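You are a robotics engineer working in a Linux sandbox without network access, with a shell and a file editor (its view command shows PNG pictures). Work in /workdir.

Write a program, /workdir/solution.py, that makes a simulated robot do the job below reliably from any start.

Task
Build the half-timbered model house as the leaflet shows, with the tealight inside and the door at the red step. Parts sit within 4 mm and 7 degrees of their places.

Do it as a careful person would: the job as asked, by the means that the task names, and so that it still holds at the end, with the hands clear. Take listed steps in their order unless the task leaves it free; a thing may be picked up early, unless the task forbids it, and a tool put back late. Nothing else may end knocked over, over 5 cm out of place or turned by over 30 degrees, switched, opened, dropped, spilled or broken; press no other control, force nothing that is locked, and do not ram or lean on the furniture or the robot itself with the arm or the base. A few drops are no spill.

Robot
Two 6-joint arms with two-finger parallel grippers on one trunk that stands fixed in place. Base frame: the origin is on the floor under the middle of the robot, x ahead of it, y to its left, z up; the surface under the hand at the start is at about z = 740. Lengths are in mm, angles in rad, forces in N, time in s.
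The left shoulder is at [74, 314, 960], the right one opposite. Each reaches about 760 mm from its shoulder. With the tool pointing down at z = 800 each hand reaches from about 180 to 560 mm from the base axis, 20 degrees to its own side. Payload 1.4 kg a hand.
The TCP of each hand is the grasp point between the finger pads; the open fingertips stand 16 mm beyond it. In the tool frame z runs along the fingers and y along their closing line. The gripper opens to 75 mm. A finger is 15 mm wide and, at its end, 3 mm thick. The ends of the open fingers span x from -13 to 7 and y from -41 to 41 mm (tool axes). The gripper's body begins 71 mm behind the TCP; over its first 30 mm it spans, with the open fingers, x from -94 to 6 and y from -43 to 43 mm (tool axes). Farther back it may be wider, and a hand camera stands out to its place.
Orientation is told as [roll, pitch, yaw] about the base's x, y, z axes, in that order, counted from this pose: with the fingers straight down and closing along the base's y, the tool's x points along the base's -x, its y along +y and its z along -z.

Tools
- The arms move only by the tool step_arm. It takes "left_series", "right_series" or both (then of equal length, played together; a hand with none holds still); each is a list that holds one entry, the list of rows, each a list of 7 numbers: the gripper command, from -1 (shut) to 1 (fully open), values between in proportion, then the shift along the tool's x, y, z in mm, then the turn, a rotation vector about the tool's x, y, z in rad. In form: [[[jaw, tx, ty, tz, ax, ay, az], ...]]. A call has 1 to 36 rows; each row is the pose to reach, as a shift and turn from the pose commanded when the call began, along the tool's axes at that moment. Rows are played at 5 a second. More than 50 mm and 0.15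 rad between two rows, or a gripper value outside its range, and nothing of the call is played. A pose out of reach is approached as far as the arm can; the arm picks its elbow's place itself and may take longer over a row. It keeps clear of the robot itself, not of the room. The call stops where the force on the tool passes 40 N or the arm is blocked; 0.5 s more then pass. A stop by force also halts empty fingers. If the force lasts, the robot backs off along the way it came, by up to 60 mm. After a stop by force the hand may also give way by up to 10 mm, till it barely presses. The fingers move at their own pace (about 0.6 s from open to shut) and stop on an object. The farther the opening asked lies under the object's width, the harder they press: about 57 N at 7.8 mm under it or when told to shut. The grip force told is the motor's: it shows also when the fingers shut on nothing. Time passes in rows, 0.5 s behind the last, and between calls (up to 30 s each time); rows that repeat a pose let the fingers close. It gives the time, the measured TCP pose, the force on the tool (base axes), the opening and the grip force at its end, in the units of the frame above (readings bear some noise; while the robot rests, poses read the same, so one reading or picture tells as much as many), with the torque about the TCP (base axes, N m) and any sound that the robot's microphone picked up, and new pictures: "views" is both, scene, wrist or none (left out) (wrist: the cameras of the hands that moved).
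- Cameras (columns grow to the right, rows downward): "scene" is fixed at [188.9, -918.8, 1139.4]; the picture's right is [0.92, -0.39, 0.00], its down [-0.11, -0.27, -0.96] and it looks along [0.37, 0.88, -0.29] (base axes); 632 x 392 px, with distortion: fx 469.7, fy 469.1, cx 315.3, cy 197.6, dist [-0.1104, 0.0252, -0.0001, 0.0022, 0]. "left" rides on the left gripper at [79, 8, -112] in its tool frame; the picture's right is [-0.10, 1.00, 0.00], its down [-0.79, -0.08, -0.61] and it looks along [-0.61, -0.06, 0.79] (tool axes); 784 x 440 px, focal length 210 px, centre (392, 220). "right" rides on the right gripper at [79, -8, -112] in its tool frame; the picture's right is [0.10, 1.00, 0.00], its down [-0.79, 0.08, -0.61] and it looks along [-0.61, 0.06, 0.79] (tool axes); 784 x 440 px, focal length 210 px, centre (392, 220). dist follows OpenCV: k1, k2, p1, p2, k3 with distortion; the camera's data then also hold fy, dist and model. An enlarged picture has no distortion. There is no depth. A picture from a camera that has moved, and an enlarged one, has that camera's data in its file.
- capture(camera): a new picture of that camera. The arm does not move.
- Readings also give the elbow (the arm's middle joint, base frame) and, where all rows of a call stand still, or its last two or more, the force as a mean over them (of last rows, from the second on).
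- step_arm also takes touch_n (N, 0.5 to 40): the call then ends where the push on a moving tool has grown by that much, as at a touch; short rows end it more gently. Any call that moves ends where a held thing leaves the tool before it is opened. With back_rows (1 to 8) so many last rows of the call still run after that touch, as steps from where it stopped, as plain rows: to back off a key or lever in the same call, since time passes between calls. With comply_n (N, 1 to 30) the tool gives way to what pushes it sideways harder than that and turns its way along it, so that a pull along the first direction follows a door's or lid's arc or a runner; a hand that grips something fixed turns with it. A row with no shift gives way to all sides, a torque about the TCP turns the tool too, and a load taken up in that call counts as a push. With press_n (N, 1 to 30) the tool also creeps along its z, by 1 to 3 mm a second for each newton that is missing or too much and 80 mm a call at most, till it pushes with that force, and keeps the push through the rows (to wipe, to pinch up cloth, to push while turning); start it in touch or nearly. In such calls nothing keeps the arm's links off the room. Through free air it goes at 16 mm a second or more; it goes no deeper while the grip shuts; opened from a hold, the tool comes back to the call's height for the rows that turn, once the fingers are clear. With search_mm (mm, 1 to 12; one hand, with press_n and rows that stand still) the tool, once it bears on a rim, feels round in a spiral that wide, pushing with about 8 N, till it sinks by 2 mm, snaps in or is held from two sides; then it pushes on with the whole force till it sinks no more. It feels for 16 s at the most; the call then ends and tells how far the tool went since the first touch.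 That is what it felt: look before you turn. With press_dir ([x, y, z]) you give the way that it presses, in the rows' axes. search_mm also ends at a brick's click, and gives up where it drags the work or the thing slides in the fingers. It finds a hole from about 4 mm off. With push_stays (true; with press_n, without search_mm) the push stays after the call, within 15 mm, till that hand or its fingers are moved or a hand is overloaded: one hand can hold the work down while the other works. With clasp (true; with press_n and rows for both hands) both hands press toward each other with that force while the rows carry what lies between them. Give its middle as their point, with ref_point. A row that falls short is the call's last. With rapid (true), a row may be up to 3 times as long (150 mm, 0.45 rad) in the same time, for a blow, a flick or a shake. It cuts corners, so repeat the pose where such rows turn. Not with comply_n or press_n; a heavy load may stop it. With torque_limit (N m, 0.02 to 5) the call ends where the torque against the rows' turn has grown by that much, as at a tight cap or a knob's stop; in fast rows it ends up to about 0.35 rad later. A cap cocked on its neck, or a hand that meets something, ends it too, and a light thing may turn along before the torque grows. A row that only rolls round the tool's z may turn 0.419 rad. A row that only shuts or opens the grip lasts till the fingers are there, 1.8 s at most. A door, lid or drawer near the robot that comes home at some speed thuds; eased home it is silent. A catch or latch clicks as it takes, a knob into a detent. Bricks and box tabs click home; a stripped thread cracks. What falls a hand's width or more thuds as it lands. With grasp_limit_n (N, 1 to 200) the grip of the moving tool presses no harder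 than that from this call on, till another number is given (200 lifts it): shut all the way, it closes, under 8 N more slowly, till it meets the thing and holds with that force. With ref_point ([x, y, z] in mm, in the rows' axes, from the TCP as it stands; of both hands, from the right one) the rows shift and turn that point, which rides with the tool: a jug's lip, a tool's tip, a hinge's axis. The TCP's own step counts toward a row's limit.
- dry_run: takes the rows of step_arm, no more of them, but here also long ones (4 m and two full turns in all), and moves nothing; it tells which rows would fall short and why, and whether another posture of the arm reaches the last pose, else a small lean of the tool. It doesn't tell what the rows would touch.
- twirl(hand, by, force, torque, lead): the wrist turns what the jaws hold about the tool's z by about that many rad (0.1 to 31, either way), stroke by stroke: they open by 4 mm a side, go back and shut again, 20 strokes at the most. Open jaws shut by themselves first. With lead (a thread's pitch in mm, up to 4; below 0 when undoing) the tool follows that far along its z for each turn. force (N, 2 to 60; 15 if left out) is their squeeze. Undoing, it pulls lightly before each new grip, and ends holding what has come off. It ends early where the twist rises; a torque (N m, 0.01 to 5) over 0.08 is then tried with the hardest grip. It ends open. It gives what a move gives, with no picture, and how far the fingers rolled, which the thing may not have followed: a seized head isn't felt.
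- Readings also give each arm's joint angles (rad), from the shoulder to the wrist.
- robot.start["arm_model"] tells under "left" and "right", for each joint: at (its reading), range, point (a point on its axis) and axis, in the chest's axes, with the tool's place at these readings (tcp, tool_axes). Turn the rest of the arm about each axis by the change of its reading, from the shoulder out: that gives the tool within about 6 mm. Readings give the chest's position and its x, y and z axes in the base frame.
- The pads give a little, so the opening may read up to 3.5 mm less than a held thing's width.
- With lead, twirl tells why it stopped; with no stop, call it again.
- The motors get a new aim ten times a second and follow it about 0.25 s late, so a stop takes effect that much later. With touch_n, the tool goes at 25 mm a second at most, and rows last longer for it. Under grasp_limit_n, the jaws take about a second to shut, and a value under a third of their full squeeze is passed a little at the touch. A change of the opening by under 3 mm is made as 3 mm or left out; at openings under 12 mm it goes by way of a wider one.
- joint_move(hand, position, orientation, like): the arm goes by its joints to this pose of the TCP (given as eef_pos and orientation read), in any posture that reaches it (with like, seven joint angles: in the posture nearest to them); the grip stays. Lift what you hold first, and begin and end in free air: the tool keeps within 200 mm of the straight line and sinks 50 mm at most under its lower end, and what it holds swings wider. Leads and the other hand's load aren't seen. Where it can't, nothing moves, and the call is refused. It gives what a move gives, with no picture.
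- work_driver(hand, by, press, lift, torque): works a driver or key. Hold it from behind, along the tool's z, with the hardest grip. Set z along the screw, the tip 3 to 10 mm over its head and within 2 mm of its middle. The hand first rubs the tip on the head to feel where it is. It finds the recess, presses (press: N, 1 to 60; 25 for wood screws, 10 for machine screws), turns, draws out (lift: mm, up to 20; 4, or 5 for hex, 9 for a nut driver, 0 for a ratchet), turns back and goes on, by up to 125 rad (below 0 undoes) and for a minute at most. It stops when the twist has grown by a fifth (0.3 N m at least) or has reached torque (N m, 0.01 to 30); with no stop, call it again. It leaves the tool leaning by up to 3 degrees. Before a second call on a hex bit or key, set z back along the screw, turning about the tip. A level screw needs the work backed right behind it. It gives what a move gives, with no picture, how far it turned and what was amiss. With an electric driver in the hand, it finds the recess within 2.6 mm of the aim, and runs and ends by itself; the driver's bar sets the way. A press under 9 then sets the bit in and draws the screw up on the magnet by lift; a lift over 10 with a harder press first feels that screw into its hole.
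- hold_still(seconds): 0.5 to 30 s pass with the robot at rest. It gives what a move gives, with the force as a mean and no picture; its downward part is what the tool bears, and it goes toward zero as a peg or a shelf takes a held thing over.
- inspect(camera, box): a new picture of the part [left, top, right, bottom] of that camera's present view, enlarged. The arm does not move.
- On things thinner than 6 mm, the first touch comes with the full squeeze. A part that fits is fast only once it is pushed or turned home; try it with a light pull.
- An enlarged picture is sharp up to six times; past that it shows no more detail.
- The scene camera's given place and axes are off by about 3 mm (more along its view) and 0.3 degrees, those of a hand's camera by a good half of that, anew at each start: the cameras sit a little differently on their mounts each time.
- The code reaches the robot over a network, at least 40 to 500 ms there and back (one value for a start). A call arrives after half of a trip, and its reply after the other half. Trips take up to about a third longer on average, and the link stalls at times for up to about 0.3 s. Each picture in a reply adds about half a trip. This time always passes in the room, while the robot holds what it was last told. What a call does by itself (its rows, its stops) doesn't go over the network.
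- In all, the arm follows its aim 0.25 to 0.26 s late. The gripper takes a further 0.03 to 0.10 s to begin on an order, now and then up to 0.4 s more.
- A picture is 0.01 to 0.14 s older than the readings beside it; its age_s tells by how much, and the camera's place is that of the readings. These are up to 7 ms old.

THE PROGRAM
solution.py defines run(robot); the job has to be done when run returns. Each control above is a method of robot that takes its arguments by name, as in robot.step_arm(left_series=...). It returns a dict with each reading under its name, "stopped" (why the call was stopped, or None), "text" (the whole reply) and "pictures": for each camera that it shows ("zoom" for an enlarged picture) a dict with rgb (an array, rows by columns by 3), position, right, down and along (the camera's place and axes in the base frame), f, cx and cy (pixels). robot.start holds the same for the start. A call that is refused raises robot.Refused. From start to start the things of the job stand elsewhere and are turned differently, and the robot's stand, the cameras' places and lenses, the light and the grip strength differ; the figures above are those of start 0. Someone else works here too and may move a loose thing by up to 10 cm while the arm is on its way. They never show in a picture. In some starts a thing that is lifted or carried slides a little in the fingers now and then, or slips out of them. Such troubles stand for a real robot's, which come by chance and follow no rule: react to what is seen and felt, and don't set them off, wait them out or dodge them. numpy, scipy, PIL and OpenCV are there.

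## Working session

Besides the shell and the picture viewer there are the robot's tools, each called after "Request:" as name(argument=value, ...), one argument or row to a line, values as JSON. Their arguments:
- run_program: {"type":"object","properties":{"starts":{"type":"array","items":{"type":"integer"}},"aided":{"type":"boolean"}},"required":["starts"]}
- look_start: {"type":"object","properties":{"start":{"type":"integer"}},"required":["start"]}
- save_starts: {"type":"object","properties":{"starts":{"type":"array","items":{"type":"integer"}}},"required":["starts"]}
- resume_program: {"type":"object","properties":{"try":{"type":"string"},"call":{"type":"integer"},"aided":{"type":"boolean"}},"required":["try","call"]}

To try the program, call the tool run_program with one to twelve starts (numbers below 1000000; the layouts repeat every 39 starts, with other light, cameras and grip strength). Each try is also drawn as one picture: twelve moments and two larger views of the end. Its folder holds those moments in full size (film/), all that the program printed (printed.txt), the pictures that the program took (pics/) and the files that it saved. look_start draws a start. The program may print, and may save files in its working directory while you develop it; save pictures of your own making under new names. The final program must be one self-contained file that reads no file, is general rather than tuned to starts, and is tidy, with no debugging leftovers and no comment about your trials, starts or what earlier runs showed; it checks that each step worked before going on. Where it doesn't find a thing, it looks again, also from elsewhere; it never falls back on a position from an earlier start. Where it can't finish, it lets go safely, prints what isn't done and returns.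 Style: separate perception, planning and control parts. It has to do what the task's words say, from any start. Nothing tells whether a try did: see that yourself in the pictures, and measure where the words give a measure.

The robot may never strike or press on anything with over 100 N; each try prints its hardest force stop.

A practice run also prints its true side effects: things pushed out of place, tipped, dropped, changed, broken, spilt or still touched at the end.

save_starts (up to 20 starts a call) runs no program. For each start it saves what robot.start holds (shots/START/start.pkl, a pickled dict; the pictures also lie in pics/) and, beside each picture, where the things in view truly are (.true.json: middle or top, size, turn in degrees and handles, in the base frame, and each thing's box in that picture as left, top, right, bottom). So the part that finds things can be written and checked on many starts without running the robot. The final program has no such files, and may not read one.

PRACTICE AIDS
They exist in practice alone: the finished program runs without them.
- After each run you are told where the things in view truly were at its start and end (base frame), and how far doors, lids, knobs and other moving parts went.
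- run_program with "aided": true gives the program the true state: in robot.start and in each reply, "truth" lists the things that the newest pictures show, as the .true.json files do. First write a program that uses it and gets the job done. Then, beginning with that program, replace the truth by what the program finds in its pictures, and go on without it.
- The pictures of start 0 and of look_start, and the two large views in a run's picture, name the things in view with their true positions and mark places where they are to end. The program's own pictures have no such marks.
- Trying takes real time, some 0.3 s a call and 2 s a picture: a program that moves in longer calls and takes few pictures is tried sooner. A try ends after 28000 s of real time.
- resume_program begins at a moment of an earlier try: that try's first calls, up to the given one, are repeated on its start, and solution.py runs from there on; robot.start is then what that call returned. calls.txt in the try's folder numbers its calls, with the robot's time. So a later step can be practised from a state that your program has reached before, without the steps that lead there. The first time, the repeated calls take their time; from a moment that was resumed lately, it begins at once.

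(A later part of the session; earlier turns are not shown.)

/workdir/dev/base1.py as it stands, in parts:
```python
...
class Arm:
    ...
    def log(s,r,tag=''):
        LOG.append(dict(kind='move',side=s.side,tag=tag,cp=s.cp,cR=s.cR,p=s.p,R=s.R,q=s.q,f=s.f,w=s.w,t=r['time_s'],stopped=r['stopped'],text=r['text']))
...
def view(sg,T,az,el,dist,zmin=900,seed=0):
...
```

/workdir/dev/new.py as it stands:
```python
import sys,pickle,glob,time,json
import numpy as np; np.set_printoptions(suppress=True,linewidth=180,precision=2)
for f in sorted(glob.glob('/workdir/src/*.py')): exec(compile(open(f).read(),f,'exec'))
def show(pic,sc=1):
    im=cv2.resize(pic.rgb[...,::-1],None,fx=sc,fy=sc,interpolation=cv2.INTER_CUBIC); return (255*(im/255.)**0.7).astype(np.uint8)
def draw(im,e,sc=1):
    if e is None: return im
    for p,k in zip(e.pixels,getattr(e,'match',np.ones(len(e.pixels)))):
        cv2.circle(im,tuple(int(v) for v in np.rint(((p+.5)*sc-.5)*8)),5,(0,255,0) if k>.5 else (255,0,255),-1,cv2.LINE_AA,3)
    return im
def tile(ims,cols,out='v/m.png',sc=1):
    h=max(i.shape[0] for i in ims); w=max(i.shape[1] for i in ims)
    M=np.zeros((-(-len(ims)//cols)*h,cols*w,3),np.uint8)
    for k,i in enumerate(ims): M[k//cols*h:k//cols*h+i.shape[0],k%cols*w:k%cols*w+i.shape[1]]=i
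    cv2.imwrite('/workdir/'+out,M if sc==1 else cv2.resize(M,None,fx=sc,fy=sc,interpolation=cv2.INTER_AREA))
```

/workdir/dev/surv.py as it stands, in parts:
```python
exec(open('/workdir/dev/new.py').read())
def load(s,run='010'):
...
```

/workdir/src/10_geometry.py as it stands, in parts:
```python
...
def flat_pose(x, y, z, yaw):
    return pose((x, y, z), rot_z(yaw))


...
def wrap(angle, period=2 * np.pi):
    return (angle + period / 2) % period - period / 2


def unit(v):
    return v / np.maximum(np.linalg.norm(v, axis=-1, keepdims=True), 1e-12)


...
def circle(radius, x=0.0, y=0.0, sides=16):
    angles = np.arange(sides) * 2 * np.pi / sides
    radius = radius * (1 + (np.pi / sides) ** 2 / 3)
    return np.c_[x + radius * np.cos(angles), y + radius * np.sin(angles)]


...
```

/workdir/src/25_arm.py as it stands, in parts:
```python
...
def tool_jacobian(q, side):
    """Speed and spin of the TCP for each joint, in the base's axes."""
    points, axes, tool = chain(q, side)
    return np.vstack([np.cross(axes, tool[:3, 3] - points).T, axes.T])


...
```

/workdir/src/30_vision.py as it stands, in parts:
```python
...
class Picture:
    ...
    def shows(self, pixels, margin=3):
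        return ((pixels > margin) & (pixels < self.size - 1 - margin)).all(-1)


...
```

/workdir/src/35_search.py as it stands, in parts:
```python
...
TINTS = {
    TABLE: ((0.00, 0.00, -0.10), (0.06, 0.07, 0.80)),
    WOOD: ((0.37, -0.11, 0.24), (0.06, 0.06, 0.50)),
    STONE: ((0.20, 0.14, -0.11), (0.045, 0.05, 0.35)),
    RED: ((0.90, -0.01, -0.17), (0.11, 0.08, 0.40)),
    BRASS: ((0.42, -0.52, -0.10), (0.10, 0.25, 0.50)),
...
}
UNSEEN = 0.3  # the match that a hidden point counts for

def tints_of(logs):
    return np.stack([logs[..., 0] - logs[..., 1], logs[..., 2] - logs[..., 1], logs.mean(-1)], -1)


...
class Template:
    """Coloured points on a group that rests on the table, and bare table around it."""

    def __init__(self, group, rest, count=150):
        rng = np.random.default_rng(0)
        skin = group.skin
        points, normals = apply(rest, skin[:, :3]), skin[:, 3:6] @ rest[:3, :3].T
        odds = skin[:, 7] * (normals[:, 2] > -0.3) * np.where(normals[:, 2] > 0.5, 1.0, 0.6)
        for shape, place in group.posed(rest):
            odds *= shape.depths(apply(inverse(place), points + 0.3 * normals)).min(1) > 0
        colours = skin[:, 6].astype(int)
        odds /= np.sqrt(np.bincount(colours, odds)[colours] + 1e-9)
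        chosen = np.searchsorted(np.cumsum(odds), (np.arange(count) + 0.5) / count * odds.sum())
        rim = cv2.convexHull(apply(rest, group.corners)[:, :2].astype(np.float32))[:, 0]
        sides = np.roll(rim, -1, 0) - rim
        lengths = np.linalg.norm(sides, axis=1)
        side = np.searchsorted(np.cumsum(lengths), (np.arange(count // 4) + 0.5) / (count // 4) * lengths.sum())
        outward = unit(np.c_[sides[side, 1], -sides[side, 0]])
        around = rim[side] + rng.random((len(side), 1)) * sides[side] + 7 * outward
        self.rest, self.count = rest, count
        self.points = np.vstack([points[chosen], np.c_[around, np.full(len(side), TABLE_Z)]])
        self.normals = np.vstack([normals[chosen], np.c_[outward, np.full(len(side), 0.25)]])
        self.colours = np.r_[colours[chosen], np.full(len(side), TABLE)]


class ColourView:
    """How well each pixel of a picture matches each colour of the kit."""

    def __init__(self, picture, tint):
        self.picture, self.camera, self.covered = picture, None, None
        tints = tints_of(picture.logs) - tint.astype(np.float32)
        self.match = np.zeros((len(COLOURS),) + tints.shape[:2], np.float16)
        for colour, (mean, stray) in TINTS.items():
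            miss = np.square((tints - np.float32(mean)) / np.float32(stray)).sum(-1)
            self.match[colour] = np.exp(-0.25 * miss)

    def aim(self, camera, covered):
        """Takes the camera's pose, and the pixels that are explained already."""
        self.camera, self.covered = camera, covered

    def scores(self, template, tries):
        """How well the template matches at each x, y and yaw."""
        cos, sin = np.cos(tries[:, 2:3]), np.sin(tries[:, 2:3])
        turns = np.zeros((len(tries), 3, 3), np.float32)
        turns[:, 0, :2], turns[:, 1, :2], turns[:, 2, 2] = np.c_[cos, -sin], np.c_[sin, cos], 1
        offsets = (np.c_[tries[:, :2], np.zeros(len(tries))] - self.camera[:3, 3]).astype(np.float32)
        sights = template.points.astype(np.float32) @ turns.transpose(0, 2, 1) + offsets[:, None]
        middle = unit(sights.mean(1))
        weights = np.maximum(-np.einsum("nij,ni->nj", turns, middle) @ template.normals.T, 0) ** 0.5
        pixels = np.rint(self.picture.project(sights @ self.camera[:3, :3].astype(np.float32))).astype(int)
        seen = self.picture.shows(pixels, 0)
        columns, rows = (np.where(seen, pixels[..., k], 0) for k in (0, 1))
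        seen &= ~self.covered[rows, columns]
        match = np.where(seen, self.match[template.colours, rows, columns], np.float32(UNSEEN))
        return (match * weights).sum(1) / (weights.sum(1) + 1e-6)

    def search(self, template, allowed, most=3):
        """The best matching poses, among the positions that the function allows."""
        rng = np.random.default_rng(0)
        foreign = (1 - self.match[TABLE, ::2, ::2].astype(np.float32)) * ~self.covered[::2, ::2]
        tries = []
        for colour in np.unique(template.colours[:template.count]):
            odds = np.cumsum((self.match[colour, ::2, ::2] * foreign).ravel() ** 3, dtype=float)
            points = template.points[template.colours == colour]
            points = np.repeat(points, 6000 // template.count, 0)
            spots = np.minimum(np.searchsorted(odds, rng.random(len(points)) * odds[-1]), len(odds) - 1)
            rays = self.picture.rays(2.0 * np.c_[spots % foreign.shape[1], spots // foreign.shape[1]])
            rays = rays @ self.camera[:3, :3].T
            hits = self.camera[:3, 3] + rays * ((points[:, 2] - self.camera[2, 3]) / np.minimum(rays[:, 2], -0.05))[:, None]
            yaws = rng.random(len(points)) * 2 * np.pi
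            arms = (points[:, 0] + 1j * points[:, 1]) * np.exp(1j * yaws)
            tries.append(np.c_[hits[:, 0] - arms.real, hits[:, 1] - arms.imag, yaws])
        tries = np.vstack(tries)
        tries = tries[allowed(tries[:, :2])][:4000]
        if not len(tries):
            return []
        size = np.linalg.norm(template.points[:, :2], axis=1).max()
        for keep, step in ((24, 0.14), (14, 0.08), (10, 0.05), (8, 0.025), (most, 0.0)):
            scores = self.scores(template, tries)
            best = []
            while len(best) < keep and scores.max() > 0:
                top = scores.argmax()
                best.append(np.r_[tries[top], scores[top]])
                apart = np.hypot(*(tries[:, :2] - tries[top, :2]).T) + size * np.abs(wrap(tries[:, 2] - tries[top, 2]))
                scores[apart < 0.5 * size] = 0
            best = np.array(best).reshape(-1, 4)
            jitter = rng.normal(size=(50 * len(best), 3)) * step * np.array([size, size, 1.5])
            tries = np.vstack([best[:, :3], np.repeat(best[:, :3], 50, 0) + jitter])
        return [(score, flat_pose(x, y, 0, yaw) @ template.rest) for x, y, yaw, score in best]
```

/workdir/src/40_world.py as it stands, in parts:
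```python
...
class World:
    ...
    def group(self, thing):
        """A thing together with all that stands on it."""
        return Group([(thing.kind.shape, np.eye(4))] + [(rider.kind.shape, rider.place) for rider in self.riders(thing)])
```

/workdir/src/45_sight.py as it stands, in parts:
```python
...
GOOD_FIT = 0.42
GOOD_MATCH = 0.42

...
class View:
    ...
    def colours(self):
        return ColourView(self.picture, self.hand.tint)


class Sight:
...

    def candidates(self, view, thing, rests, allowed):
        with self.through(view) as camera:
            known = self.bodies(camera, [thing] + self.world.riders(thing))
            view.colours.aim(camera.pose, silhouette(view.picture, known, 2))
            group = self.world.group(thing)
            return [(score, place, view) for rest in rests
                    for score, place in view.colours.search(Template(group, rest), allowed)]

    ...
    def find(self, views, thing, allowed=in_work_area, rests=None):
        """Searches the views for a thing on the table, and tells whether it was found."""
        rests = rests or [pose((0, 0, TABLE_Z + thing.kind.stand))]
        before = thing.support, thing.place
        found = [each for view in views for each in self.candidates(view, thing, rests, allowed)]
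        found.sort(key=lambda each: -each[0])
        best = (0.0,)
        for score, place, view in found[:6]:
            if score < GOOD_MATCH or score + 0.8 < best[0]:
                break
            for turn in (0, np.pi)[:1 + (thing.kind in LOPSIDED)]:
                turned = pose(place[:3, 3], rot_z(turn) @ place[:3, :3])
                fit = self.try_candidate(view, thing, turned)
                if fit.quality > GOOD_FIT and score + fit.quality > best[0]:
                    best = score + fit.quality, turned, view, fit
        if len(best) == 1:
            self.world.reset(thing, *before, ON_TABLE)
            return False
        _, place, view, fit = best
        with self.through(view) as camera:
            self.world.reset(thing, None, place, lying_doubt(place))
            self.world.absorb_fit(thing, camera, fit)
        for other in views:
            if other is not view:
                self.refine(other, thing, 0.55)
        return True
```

View /workdir/v/m.png

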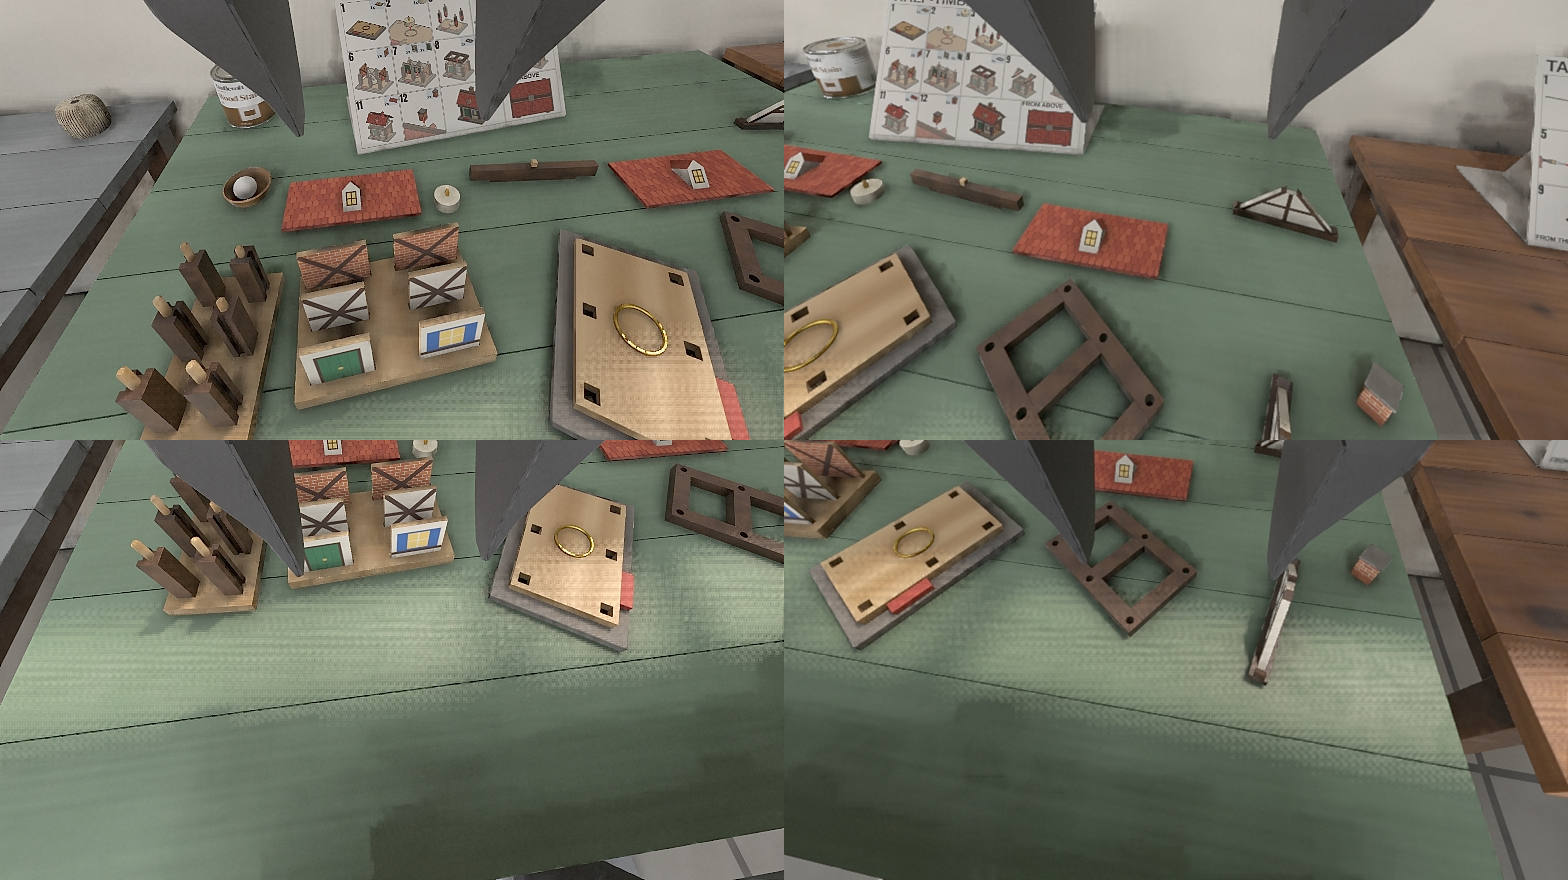

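```bash
cd /workdir; python3 - <<'E'
p='/workdir/src/35_search.py'; s=open(p).read()
a=s.index('class ColourView'); 
s=s[:a]+'''class ColourView:
    """How well each pixel of a picture matches each colour of the kit, in 255ths."""

    def __init__(self, picture, tint):
        self.picture, self.camera, self.covered, self.marks = picture, None, None, None
        tints = cv2.split(tints_of(picture.logs) - tint.astype(np.float32))
        self.match = np.zeros((len(COLOURS),) + tints[0].shape, np.uint8)
        for colour, (means, strays) in TINTS.items():
            miss = sum(np.square((tint - mean) / stray) for tint, mean, stray in zip(tints, means, strays))
            self.match[colour] = 255 * np.exp(-0.25 * miss)
        self.bare = cv2.morphologyEx(self.match[TABLE], cv2.MORPH_CLOSE, np.ones((3, 3), np.uint8)) > 60
        self.match[TABLE] = 255 * self.bare

    def aim(self, camera, covered):
        """Takes the camera's pose, and the pixels that are explained already."""
        self.camera, self.covered = camera, covered
        marks = np.where(covered, HIDDEN_MATCH, self.match)
        self.marks = np.pad(marks, ((0, 0), (1, 1), (1, 1)), constant_values=HIDDEN_MATCH)

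    def scores(self, template, tries):
        """How well the template matches at each x, y and yaw."""
        cos, sin = np.cos(tries[:, 2]), np.sin(tries[:, 2])
        places = np.zeros((len(tries), 3, 4))
        places[:, 0, 0], places[:, 0, 1], places[:, 1, 0], places[:, 1, 1], places[:, 2, 2] = cos, -sin, sin, cos, 1
        places[:, :, 3] = np.c_[tries[:, :2], np.zeros(len(tries))] - self.camera[:3, 3]
        sight = np.einsum("nij,ni->nj", places[:, :, :3], unit(places[:, :, 3] + (0, 0, TABLE_Z)))
        weights = np.sqrt(np.maximum(np.float32(-sight) @ template.normals.T, 0))
        (cx, cy), f = self.picture.centre + 1.5, self.picture.f
        lens = np.float32(np.array([[f, 0, cx], [0, f, cy], [0, 0, 1]]) @ self.camera[:3, :3].T @ places)
        u, v, depth = (lens[:, k] @ template.points.T for k in range(3))
        depth = np.maximum(depth, 1)
        _, height, width = self.marks.shape
        spots = np.clip(v / depth, 0, height - 1).astype(np.int32) * width + np.clip(u / depth, 0, width - 1).astype(np.int32)
        match = self.marks.ravel()[spots + template.colours * (height * width)] * weights
        on, around = (match[:, part].sum(1) / (255 * weights[:, part].sum(1) + 1e-6)
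                      for part in (slice(template.count), slice(template.count, None)))
        return on * (0.3 + 0.7 * around)

    def seeds(self, template, rng):
        """Random poses that each lay one point of the template on a pixel of its colour."""
        bare = np.float32(self.bare[::2, ::2])
        amid_table = np.minimum(2 * cv2.blur(bare, (31, 31)), 1) ** 2 * (1 - bare)
        tries = []
        for colour in np.unique(template.colours[:template.count]):
            odds = np.cumsum(np.float32(self.match[colour, ::2, ::2]) ** 2 * amid_table * ~self.covered[::2, ::2], dtype=float)
            points = np.repeat(template.points[template.colours == colour], 40, 0)
            spots = np.minimum(np.searchsorted(odds, rng.random(len(points)) * odds[-1]), len(odds) - 1)
            rays = self.picture.rays(2.0 * np.c_[spots % bare.shape[1], spots // bare.shape[1]]) @ self.camera[:3, :3].T
            reach = (points[:, 2] - self.camera[2, 3]) / np.minimum(rays[:, 2], -0.05)
            hits = self.camera[:2, 3] + rays[:, :2] * reach[:, None]
            yaws = rng.random(len(points)) * 2 * np.pi
            arms = (points[:, 0] + 1j * points[:, 1]) * np.exp(1j * yaws)
            tries.append(np.c_[hits[:, 0] - arms.real, hits[:, 1] - arms.imag, yaws])
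        return np.vstack(tries)

    def search(self, template, allowed):
        """The best matching poses, among the positions that the function allows."""
        rng = np.random.default_rng(0)
        tries = self.seeds(template, rng)
        size = np.linalg.norm(template.points[:, :2], axis=1).max()
        for keep, step in ((24, 0.14), (14, 0.08), (10, 0.05), (8, 0.025), (3, 0.0)):
            tries = tries[allowed(tries[:, :2])]
            if not len(tries):
                return []
            scores, best = self.scores(template, tries), []
            while len(best) < keep and scores.max() > 0:
                top = scores.argmax()
                best.append(np.r_[tries[top], scores[top]])
                turned = np.abs(wrap(tries[:, 2] - tries[top, 2], template.period))
                scores[np.hypot(*(tries[:, :2] - tries[top, :2]).T) + size * turned < 0.5 * size] = 0
            best = np.array(best).reshape(-1, 4)
            jitter = rng.normal(size=(50 * len(best), 3)) * step * np.array([size, size, 1.5])
            tries = np.vstack([best[:, :3], np.repeat(best[:, :3], 50, 0) + jitter])
        return [(score, flat_pose(x, y, 0, yaw) @ template.rest) for x, y, yaw, score in best]
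'''
s=s.replace("UNSEEN = 0.3  # the match that a hidden point counts for","HIDDEN_MATCH = np.uint8(80)  # what a point counts for where it can't be seen")
s=s.replace("def __init__(self, group, rest, count=150):","def __init__(self, group, rest, period, count=150):")
s=s.replace('''        self.rest, self.count = rest, count
        self.points = np.vstack([points[chosen], np.c_[around, np.full(len(side), TABLE_Z)]])
        self.normals = np.vstack([normals[chosen], np.c_[outward, np.full(len(side), 0.25)]])
        self.colours = np.r_[colours[chosen], np.full(len(side), TABLE)]''','''        self.rest, self.period, self.count = rest, period, count
        points = np.vstack([points[chosen], np.c_[around, np.full(len(side), TABLE_Z)]])
        self.points = np.float32(np.c_[points, np.ones(len(points))])
        self.normals = np.float32(np.vstack([normals[chosen], np.c_[outward, np.full(len(side), 0.3)]]))
        self.colours = np.int32(np.r_[colours[chosen], np.full(len(side), TABLE)])''')
s=s.replace("logs.mean(-1)], -1)","(logs[..., 0] + logs[..., 1] + logs[..., 2]) / 3], -1)")
open(p,'w').write(s)
p='/workdir/src/45_sight.py'; s=open(p).read()
s=s.replace("def candidates(self, view, thing, rests, allowed):","def candidates(self, view, thing, templates, allowed):")
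s=s.replace('''            group = self.world.group(thing)
            return [(score, place, view) for rest in rests
                    for score, place in view.colours.search(Template(group, rest), allowed)]''','''            return [(score, place, view) for template in templates
                    for score, place in view.colours.search(template, allowed)]''')
s=s.replace('''        before = thing.support, thing.place
        found = [each for view in views for each in self.candidates(view, thing, rests, allowed)]''','''        before = thing.support, thing.place
        templates = [Template(self.world.group(thing), rest, 2 * np.pi / (len(thing.kind.turns) if rest[2, 2] > 0.99 else 1))
                     for rest in rests]
        found = [each for view in views for each in self.candidates(view, thing, templates, allowed)]''')
s=s.replace("GOOD_MATCH = 0.42","GOOD_MATCH = 0.3")
s=s.replace('''            if score < GOOD_MATCH or score + 0.8 < best[0]:
                break
''','''            if score < GOOD_MATCH or score + 0.7 < best[0]:
                break
''')
open(p,'w').write(s)
p='/workdir/src/30_vision.py'; s=open(p).read()
s=s.replace('''        return ((pixels > margin) & (pixels < self.size - 1 - margin)).all(-1)''','''        u, v = pixels[..., 0], pixels[..., 1]
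        return (u > margin) & (v > margin) & (u < self.size[0] - 1 - margin) & (v < self.size[1] - 1 - margin)''')
open(p,'w').write(s)
p='/workdir/dev/new.py'; s=open(p).read()
s="import os; os.environ['OPENBLAS_NUM_THREADS']='1'\n"+s+"cv2.setNumThreads(1)\n"
open(p,'w').write(s)
E
(python3 dev/surv.py 0 1 2 3 4 5 | grep -v '\[' > /tmp/a.txt & python3 dev/surv.py 6 7 8 9 10 11 | grep -v '\[' > /tmp/b.txt; wait; cat /tmp/a.txt /tmp/b.txt)
```

```text
0  plinth 400,57,152 q0.75| panel  465,305,-100 q0.84| post r 408,480,2 q0.67| timber 451,-177,-105 q0.82| roof h 601,-205,-90 q0.85| roof h 629,367,-90 q0.84| gable 421,-349,125 q0.82| gable 720,-410,91 q0.81| ridge  636,69,-111 q0.72| chimne 641,-71,74 q0.83| tealig 658,225,-9 q0.82| 7.2s
1  plinth 469,72,-84 q0.68| panel  411,313,-95 q0.85| post r 409,502,-1 q0.72| timber 267,-121,175 q0.76| roof h 555,-201,-88 q0.84| roof h 618,329,-64 q0.86| gable 388,-313,90 q0.90| gable 751,-351,67 q0.85| ridge  583,80,88 q0.69| chimne 664,-49,143 q0.83| tealig 672,79,-92 q0.78| 4.2s
2  plinth 450,59,-31 q0.69| panel  499,315,-86 q0.83| post r 488,492,-3 q0.65| timber 475,-200,-125 q0.82| roof h 668,352,-90 q0.85| roof h 632,-171,-90 q0.84| gable 727,-450,-8 q0.86| gable 433,-399,75 q0.79| ridge  676,61,84 q0.68| chimne 506,-508,143 q0.79| tealig 648,209,-140 q0.82| 5.2s
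3  plinth 421,6,-84 q0.72| panel  497,241,-92 q0.80| post r 322,375,-16 q0.68| timber 416,-216,34 q0.86| roof h 710,314,-158 q0.85| roof h 604,-251,-85 q0.86| gable 390,-390,137 q0.82| gable 744,-400,-102 q0.89| ridge  584,-26,95 q0.73| chimne 673,-38,74 q0.84| tealig 669,75,112 q0.82| 4.0s
4  plinth 457,-28,-86 q0.69| panel  519,202,-89 q0.82| post r 348,311,-9 q0.74| timber 480,-271,108 q0.81| roof h 712,310,88 q0.77| roof h 619,-288,89 q0.77| gable 710,-364,177 q0.83| gable 312,-504,-26 q0.82| ridge  622,-39,107 q0.73| chimne 303,-177,165 q0.92| tealig 636,147,-87 q0.83| 3.7s
5  plinth 356,12,72 q0.75| panel  490,260,-91 q0.83| post r 321,425,-11 q0.66| timber 343,-253,-14 q0.81| roof h 606,-217,-83 q0.84| roof h 622,287,-94 q0.88| gable 654,-474,97 q0.79| gable 448,-386,87 q0.74| ridge  614,-39,17 q0.70| chimne 510,-244,82 q0.86| tealig 502,73,-24 q0.82| 4.0s
6  plinth 436,17,-95 q0.67| panel  480,266,-88 q0.74| post r 376,443,-5 q0.77| timber 302,-186,8 q0.80| roof h 515,-287,-90 q0.84| roof h 701,295,-111 q0.81| gable 735,-408,152 q0.82| gable 354,-370,25 q0.78| ridge  550,-50,94 q0.72| chimne 531,-533,-51 q0.82| tealig 681,0,-6 q0.82| 6.9s
7  plinth 437,-89,26 q0.75| panel  506,144,-93 q0.78| post r 392,343,-9 q0.67| timber 311,-321,60 q0.75| roof h 526,-380,-90 q0.82| roof h 631,218,-89 q0.85| gable 351,-539,161 q0.82| gable 617,-371,-171 q0.85| ridge  605,-116,87 q0.73| chimne 440,-268,25 q0.87| tealig 667,-32,-36 q0.81| 4.7s
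8  plinth 378,-23,15 q0.74| panel  471,209,-85 q0.81| post r 461,398,-15 q0.63| timber 359,-273,23 q0.95| roof h 531,-263,-84 q0.84| roof h 621,240,-82 q0.85| gable 361,-524,146 q0.83| gable 364,-403,79 q0.71| ridge  578,16,97 q0.74| chimne 575,-467,-83 q0.81| tealig 643,-4,-32 q0.84| 4.7s
9  plinth 428,126,-8 q0.66| panel  484,349,-85 q0.81| post r 436,537,-14 q0.62| timber 441,-171,100 q0.82| roof h 688,393,88 q0.83| roof h 635,-134,-83 q0.84| gable 542,-389,171 q0.79| gable 730,-108,178 q0.83| ridge  701,110,121 q0.73| chimne 594,-277,167 q0.85| tealig 659,252,24 q0.85| 4.4s
10  plinth 464,-91,-95 q0.70| panel  406,152,-85 q0.82| post r 408,368,-34 q0.74| timber 265,-277,-51 q0.72| roof h 538,-302,11 q0.87| roof h 770,178,38 q0.85| gable 487,-447,92 q0.81| gable 509,-597,-75 q0.81| ridge  586,-49,86 q0.67| chimne 591,-397,117 q0.84| tealig 584,174,24 q0.83| 3.8s
11  plinth 373,-45,108 q0.79| panel  498,207,-89 q0.79| post r 454,393,14 q0.69| timber 504,-274,-90 q0.79| roof h 693,236,95 q0.77| roof h 700,-299,-92 q0.85| gable 448,-475,125 q0.83| gable 358,-338,-139 q0.77| ridge  689,-23,-78 q0.69| chimne 658,-488,153 q0.82| tealig 520,37,-26 q0.80| 4.0s
```

```bash
cd /workdir; cat > /tmp/t.py <<'E'
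exec(open('/workdir/dev/new.py').read())
ims=[]
S=[(i,pickle.load(open(f'/workdir/shots/{i}/start.pkl','rb'))['pictures']['scene']) for i in range(39)]
S.sort(key=lambda e:e[1]['along'][0])
for i,p in [S[0],S[2],S[5],S[-12]]:
    print(i,p['position'],p['along'])
    im=cv2.resize((255*(p['rgb'][...,::-1]/255.)**.6).astype('u1'),None,fx=1.4,fy=1.4,interpolation=cv2.INTER_CUBIC)
    R=np.array([p['right'],p['down'],p['along']]); K=np.array([[p['f'],0,p['cx']],[0,p['fy'],p['cy']],[0,0,1]])
    for a,b in [((130,-380,z),(130,380,z)) for z in(740,880)]+[((130,y,740),(130,y,880)) for y in(-380,380)]+[((-100,y,880),(130,y,880)) for y in(-380,380)]:
        P=(np.linspace(a,b,25)-p['position'])@R.T; P=P[P[:,2]>.9*np.abs(P[:,0])]
        if len(P):
          for u in cv2.projectPoints(P,np.zeros(3),np.zeros(3),K,p['dist'])[0][:,0]: cv2.circle(im,tuple(int(v) for v in u*1.4),1,(0,255,255),-1)
    ims.append(im)
tile(ims,2)
E
python3 /tmp/t.py
```

```text
20 [ 475.9  946.3 1148.1] [ 0.01 -0.95 -0.3 ]
24 [ 268.8 1029.7 1212.2] [ 0.14 -0.88 -0.45]
38 [ 183.5 1027.6 1203.5] [ 0.25 -0.88 -0.41]
17 [ -12.  -914.5 1203.6] [ 0.5   0.78 -0.37]
```

View /workdir/v/m.png

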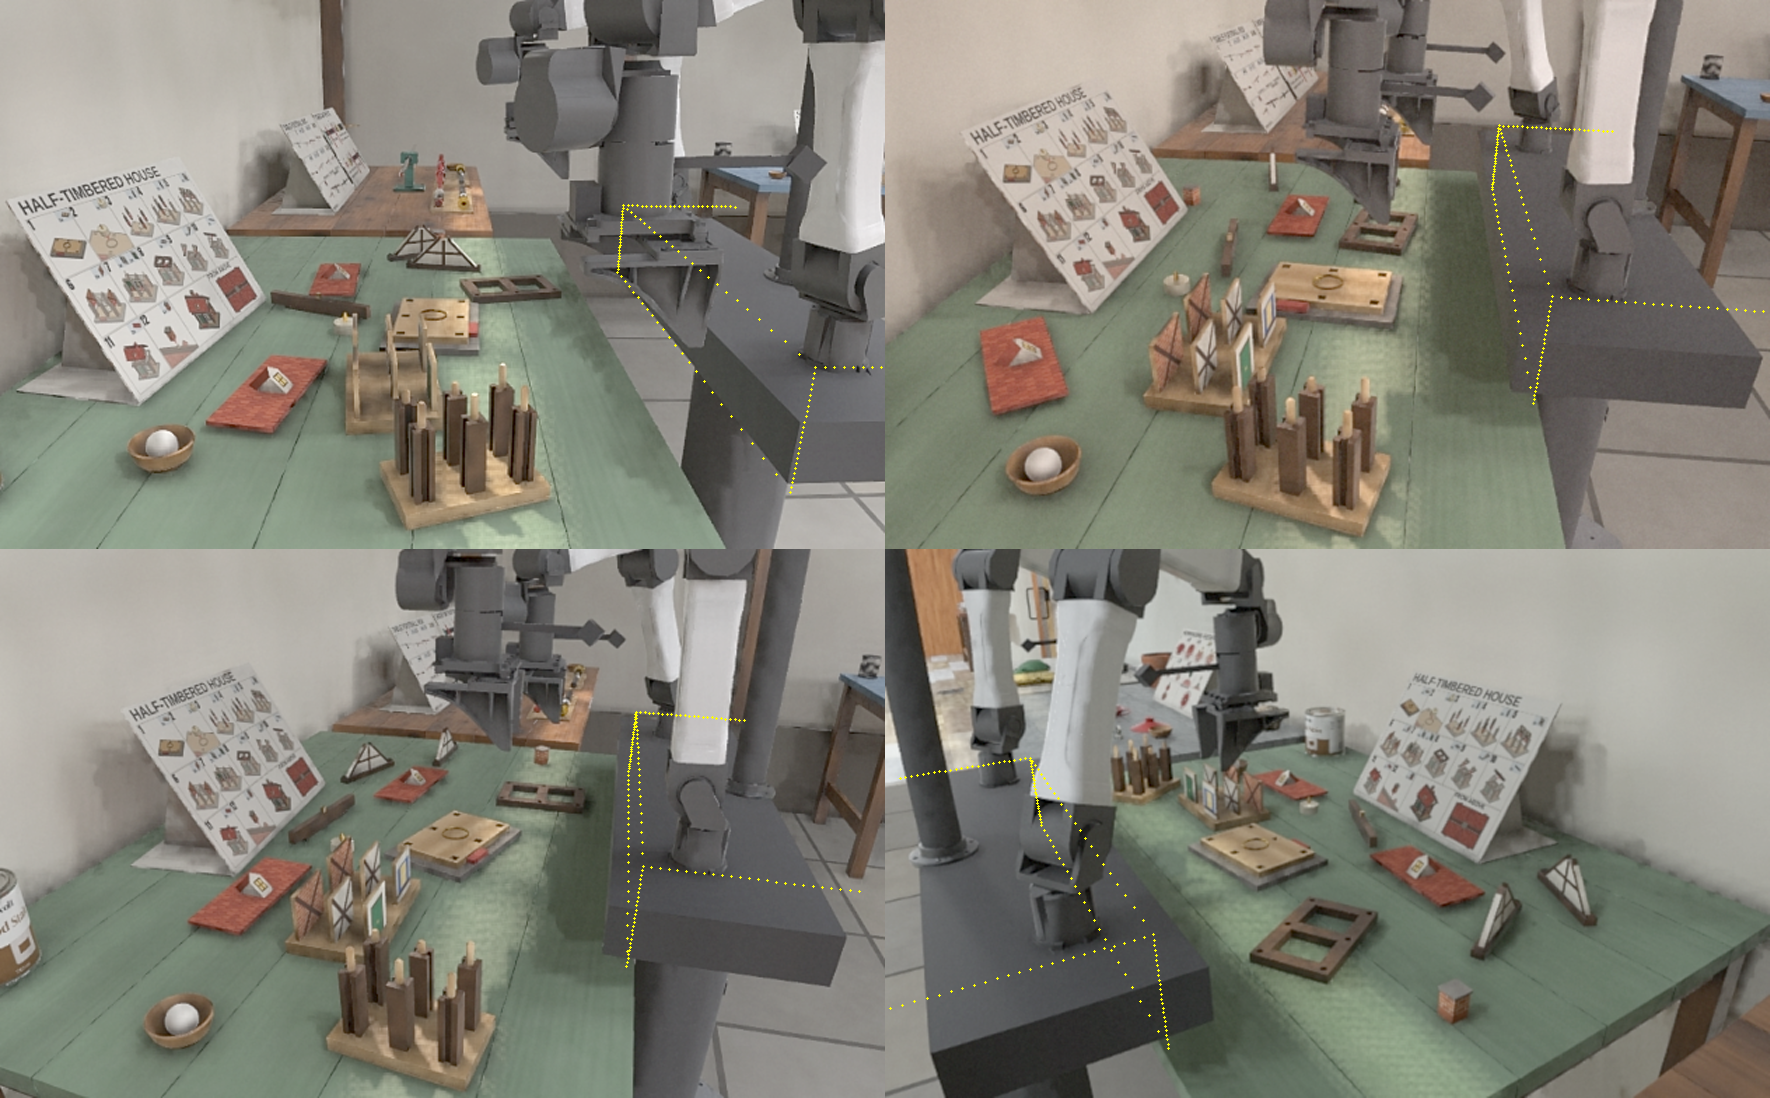

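```bash
cd /workdir; cat > /tmp/t.py <<'E'
exec(open('/workdir/dev/new.py').read())
off={20:(0,0),24:(885,0),38:(0,549),17:(885,549)}
def ray(i,u):
    p=pickle.load(open(f'/workdir/shots/{i}/start.pkl','rb'))['pictures']['scene']
    R=np.array([p['right'],p['down'],p['along']]); K=np.array([[p['f'],0,p['cx']],[0,p['fy'],p['cy']],[0,0,1]])
    n=cv2.undistortPoints(((np.array(u,float)-off[i])/1.4).reshape(1,1,2),K,p['dist'])[0,0]
    return p['position'],unit(np.r_[n,1]@R)
def tri(obs):
    A=0;b=0
    for i,u in obs:
        o,d=ray(i,u); M=np.eye(3)-np.outer(d,d); A=A+M; b=b+M@o
    return np.linalg.solve(A,b)
print(tri([(24,(1518,350)),(38,(608,906)),(20,(800,420))]),tri([(24,(1512,395)),(38,(604,948)),(20,(793,476))]),tri([(24,(1759,355)),(38,(846,937))]))
for i,u,z in((17,(1209,966),890),(20,(728,545),740),(20,(553,240),740),(24,(1563,545),740),(24,(1475,172),740),(38,(634,1090),740),(17,(1180,1095),740),(17,(1765,912),740),(17,(1495,1090),740),(38,(5,1065),740)):
    o,d=ray(i,u); print(i,o+d*(z-o[2])/d[2])
E
python3 /tmp/t.py
```

```text
[165.21 431.25 849.53] [163.87 434.88 795.43] [-101.33  379.44  824.35]
17 [ 150.11 -471.31  890.  ]
20 [224.61 456.91 740.  ]
20 [ 226.78 -645.7   740.  ]
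24 [125.89 588.63 740.  ]
24 [ 161.7  -502.89  740.  ]
38 [120.31 577.64 740.  ]
17 [ 116.11 -449.42  740.  ]
17 [ 984.14 -589.02  740.  ]
17 [ 377.4  -607.67  740.  ]
38 [732.48 733.61 740.  ]
```

```bash
cd /workdir; cat > /tmp/t.py <<'E'
exec(open('/workdir/dev/new.py').read())
for s in (0,5):
  O=pickle.load(open(f'/workdir/runs/011_start{s}/log.pkl','rb'))
  for side,sg in(('left',-1),('right',1)):
    L=[o for o in O if o['side']==side]
    T=np.array([tool_jacobian(o['q'],sg).T@np.r_[o['f']/1000,o['m']]*[1,1,1,1,1,1] if 0 else (lambda J:J[:3].T@o['f']/1000+J[3:].T@o['m'])(tool_jacobian(o['q'],sg)) for o in L])
    D=np.array([o['q']-o['seq'][-1] for o in L])
    fit=[np.polyfit(D[:,k],T[:,k],1) for k in range(6)]
    print(s,side,'K',np.array([f[0] for f in fit]),'zero(mrad)',np.array([-f[1]/f[0]*1e3 for f in fit]),'r',np.array([np.corrcoef(D[:,k],T[:,k])[0,1] for k in range(6)]))
    R=D[[o['tag']=='ramp' for o in L]]*1e3; print('   up',R[10:16].mean(0),'down',R[28:].mean(0))
E
python3 /tmp/t.py
```

```text
0 left K [ 17.91 -13.91  51.17 -49.22  -4.48  14.05] zero(mrad) [-1.06  7.37  1.57  6.5   2.84  0.44] r [ 0.25 -0.49  0.65 -0.45 -0.24  0.65]
   up [ -4.65 -13.89  13.19   0.4   -8.13  -7.82] down [ 2.98 18.86 -8.32 10.97  8.48  6.52]
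0 right K [ 16.66  -7.84  57.   -25.53  -2.25   4.04] zero(mrad) [ 2.65 11.98  0.1   9.57  6.94  1.09] r [ 0.24 -0.26  0.61 -0.22 -0.16  0.53]
   up [ -4.69 -12.12   7.43   5.54  -9.04 -10.69] down [ 3.89 17.63 -3.91  6.44  9.68  7.43]
5 left K [ 12.36  -6.94  38.28 -24.16  -3.89  10.52] zero(mrad) [-2.25 15.84 -1.13  7.85  1.75  0.7 ] r [ 0.21 -0.24  0.49 -0.23 -0.25  0.56]
   up [ -4.15 -13.72  13.86   2.24  -8.8   -7.82] down [ 5.26 16.97 -6.93  9.02 10.87  8.08]
5 right K [ 16.8  -13.87  56.82 -44.36  -1.18   4.36] zero(mrad) [-0.67  7.65  0.13  8.8   0.62 -0.39] r [ 0.24 -0.44  0.63 -0.47 -0.09  0.58]
   up [ -4.52 -11.78   5.43   2.88 -10.71  -7.69] down [ 3.17 15.52 -3.58 11.55  8.74  5.87]
```

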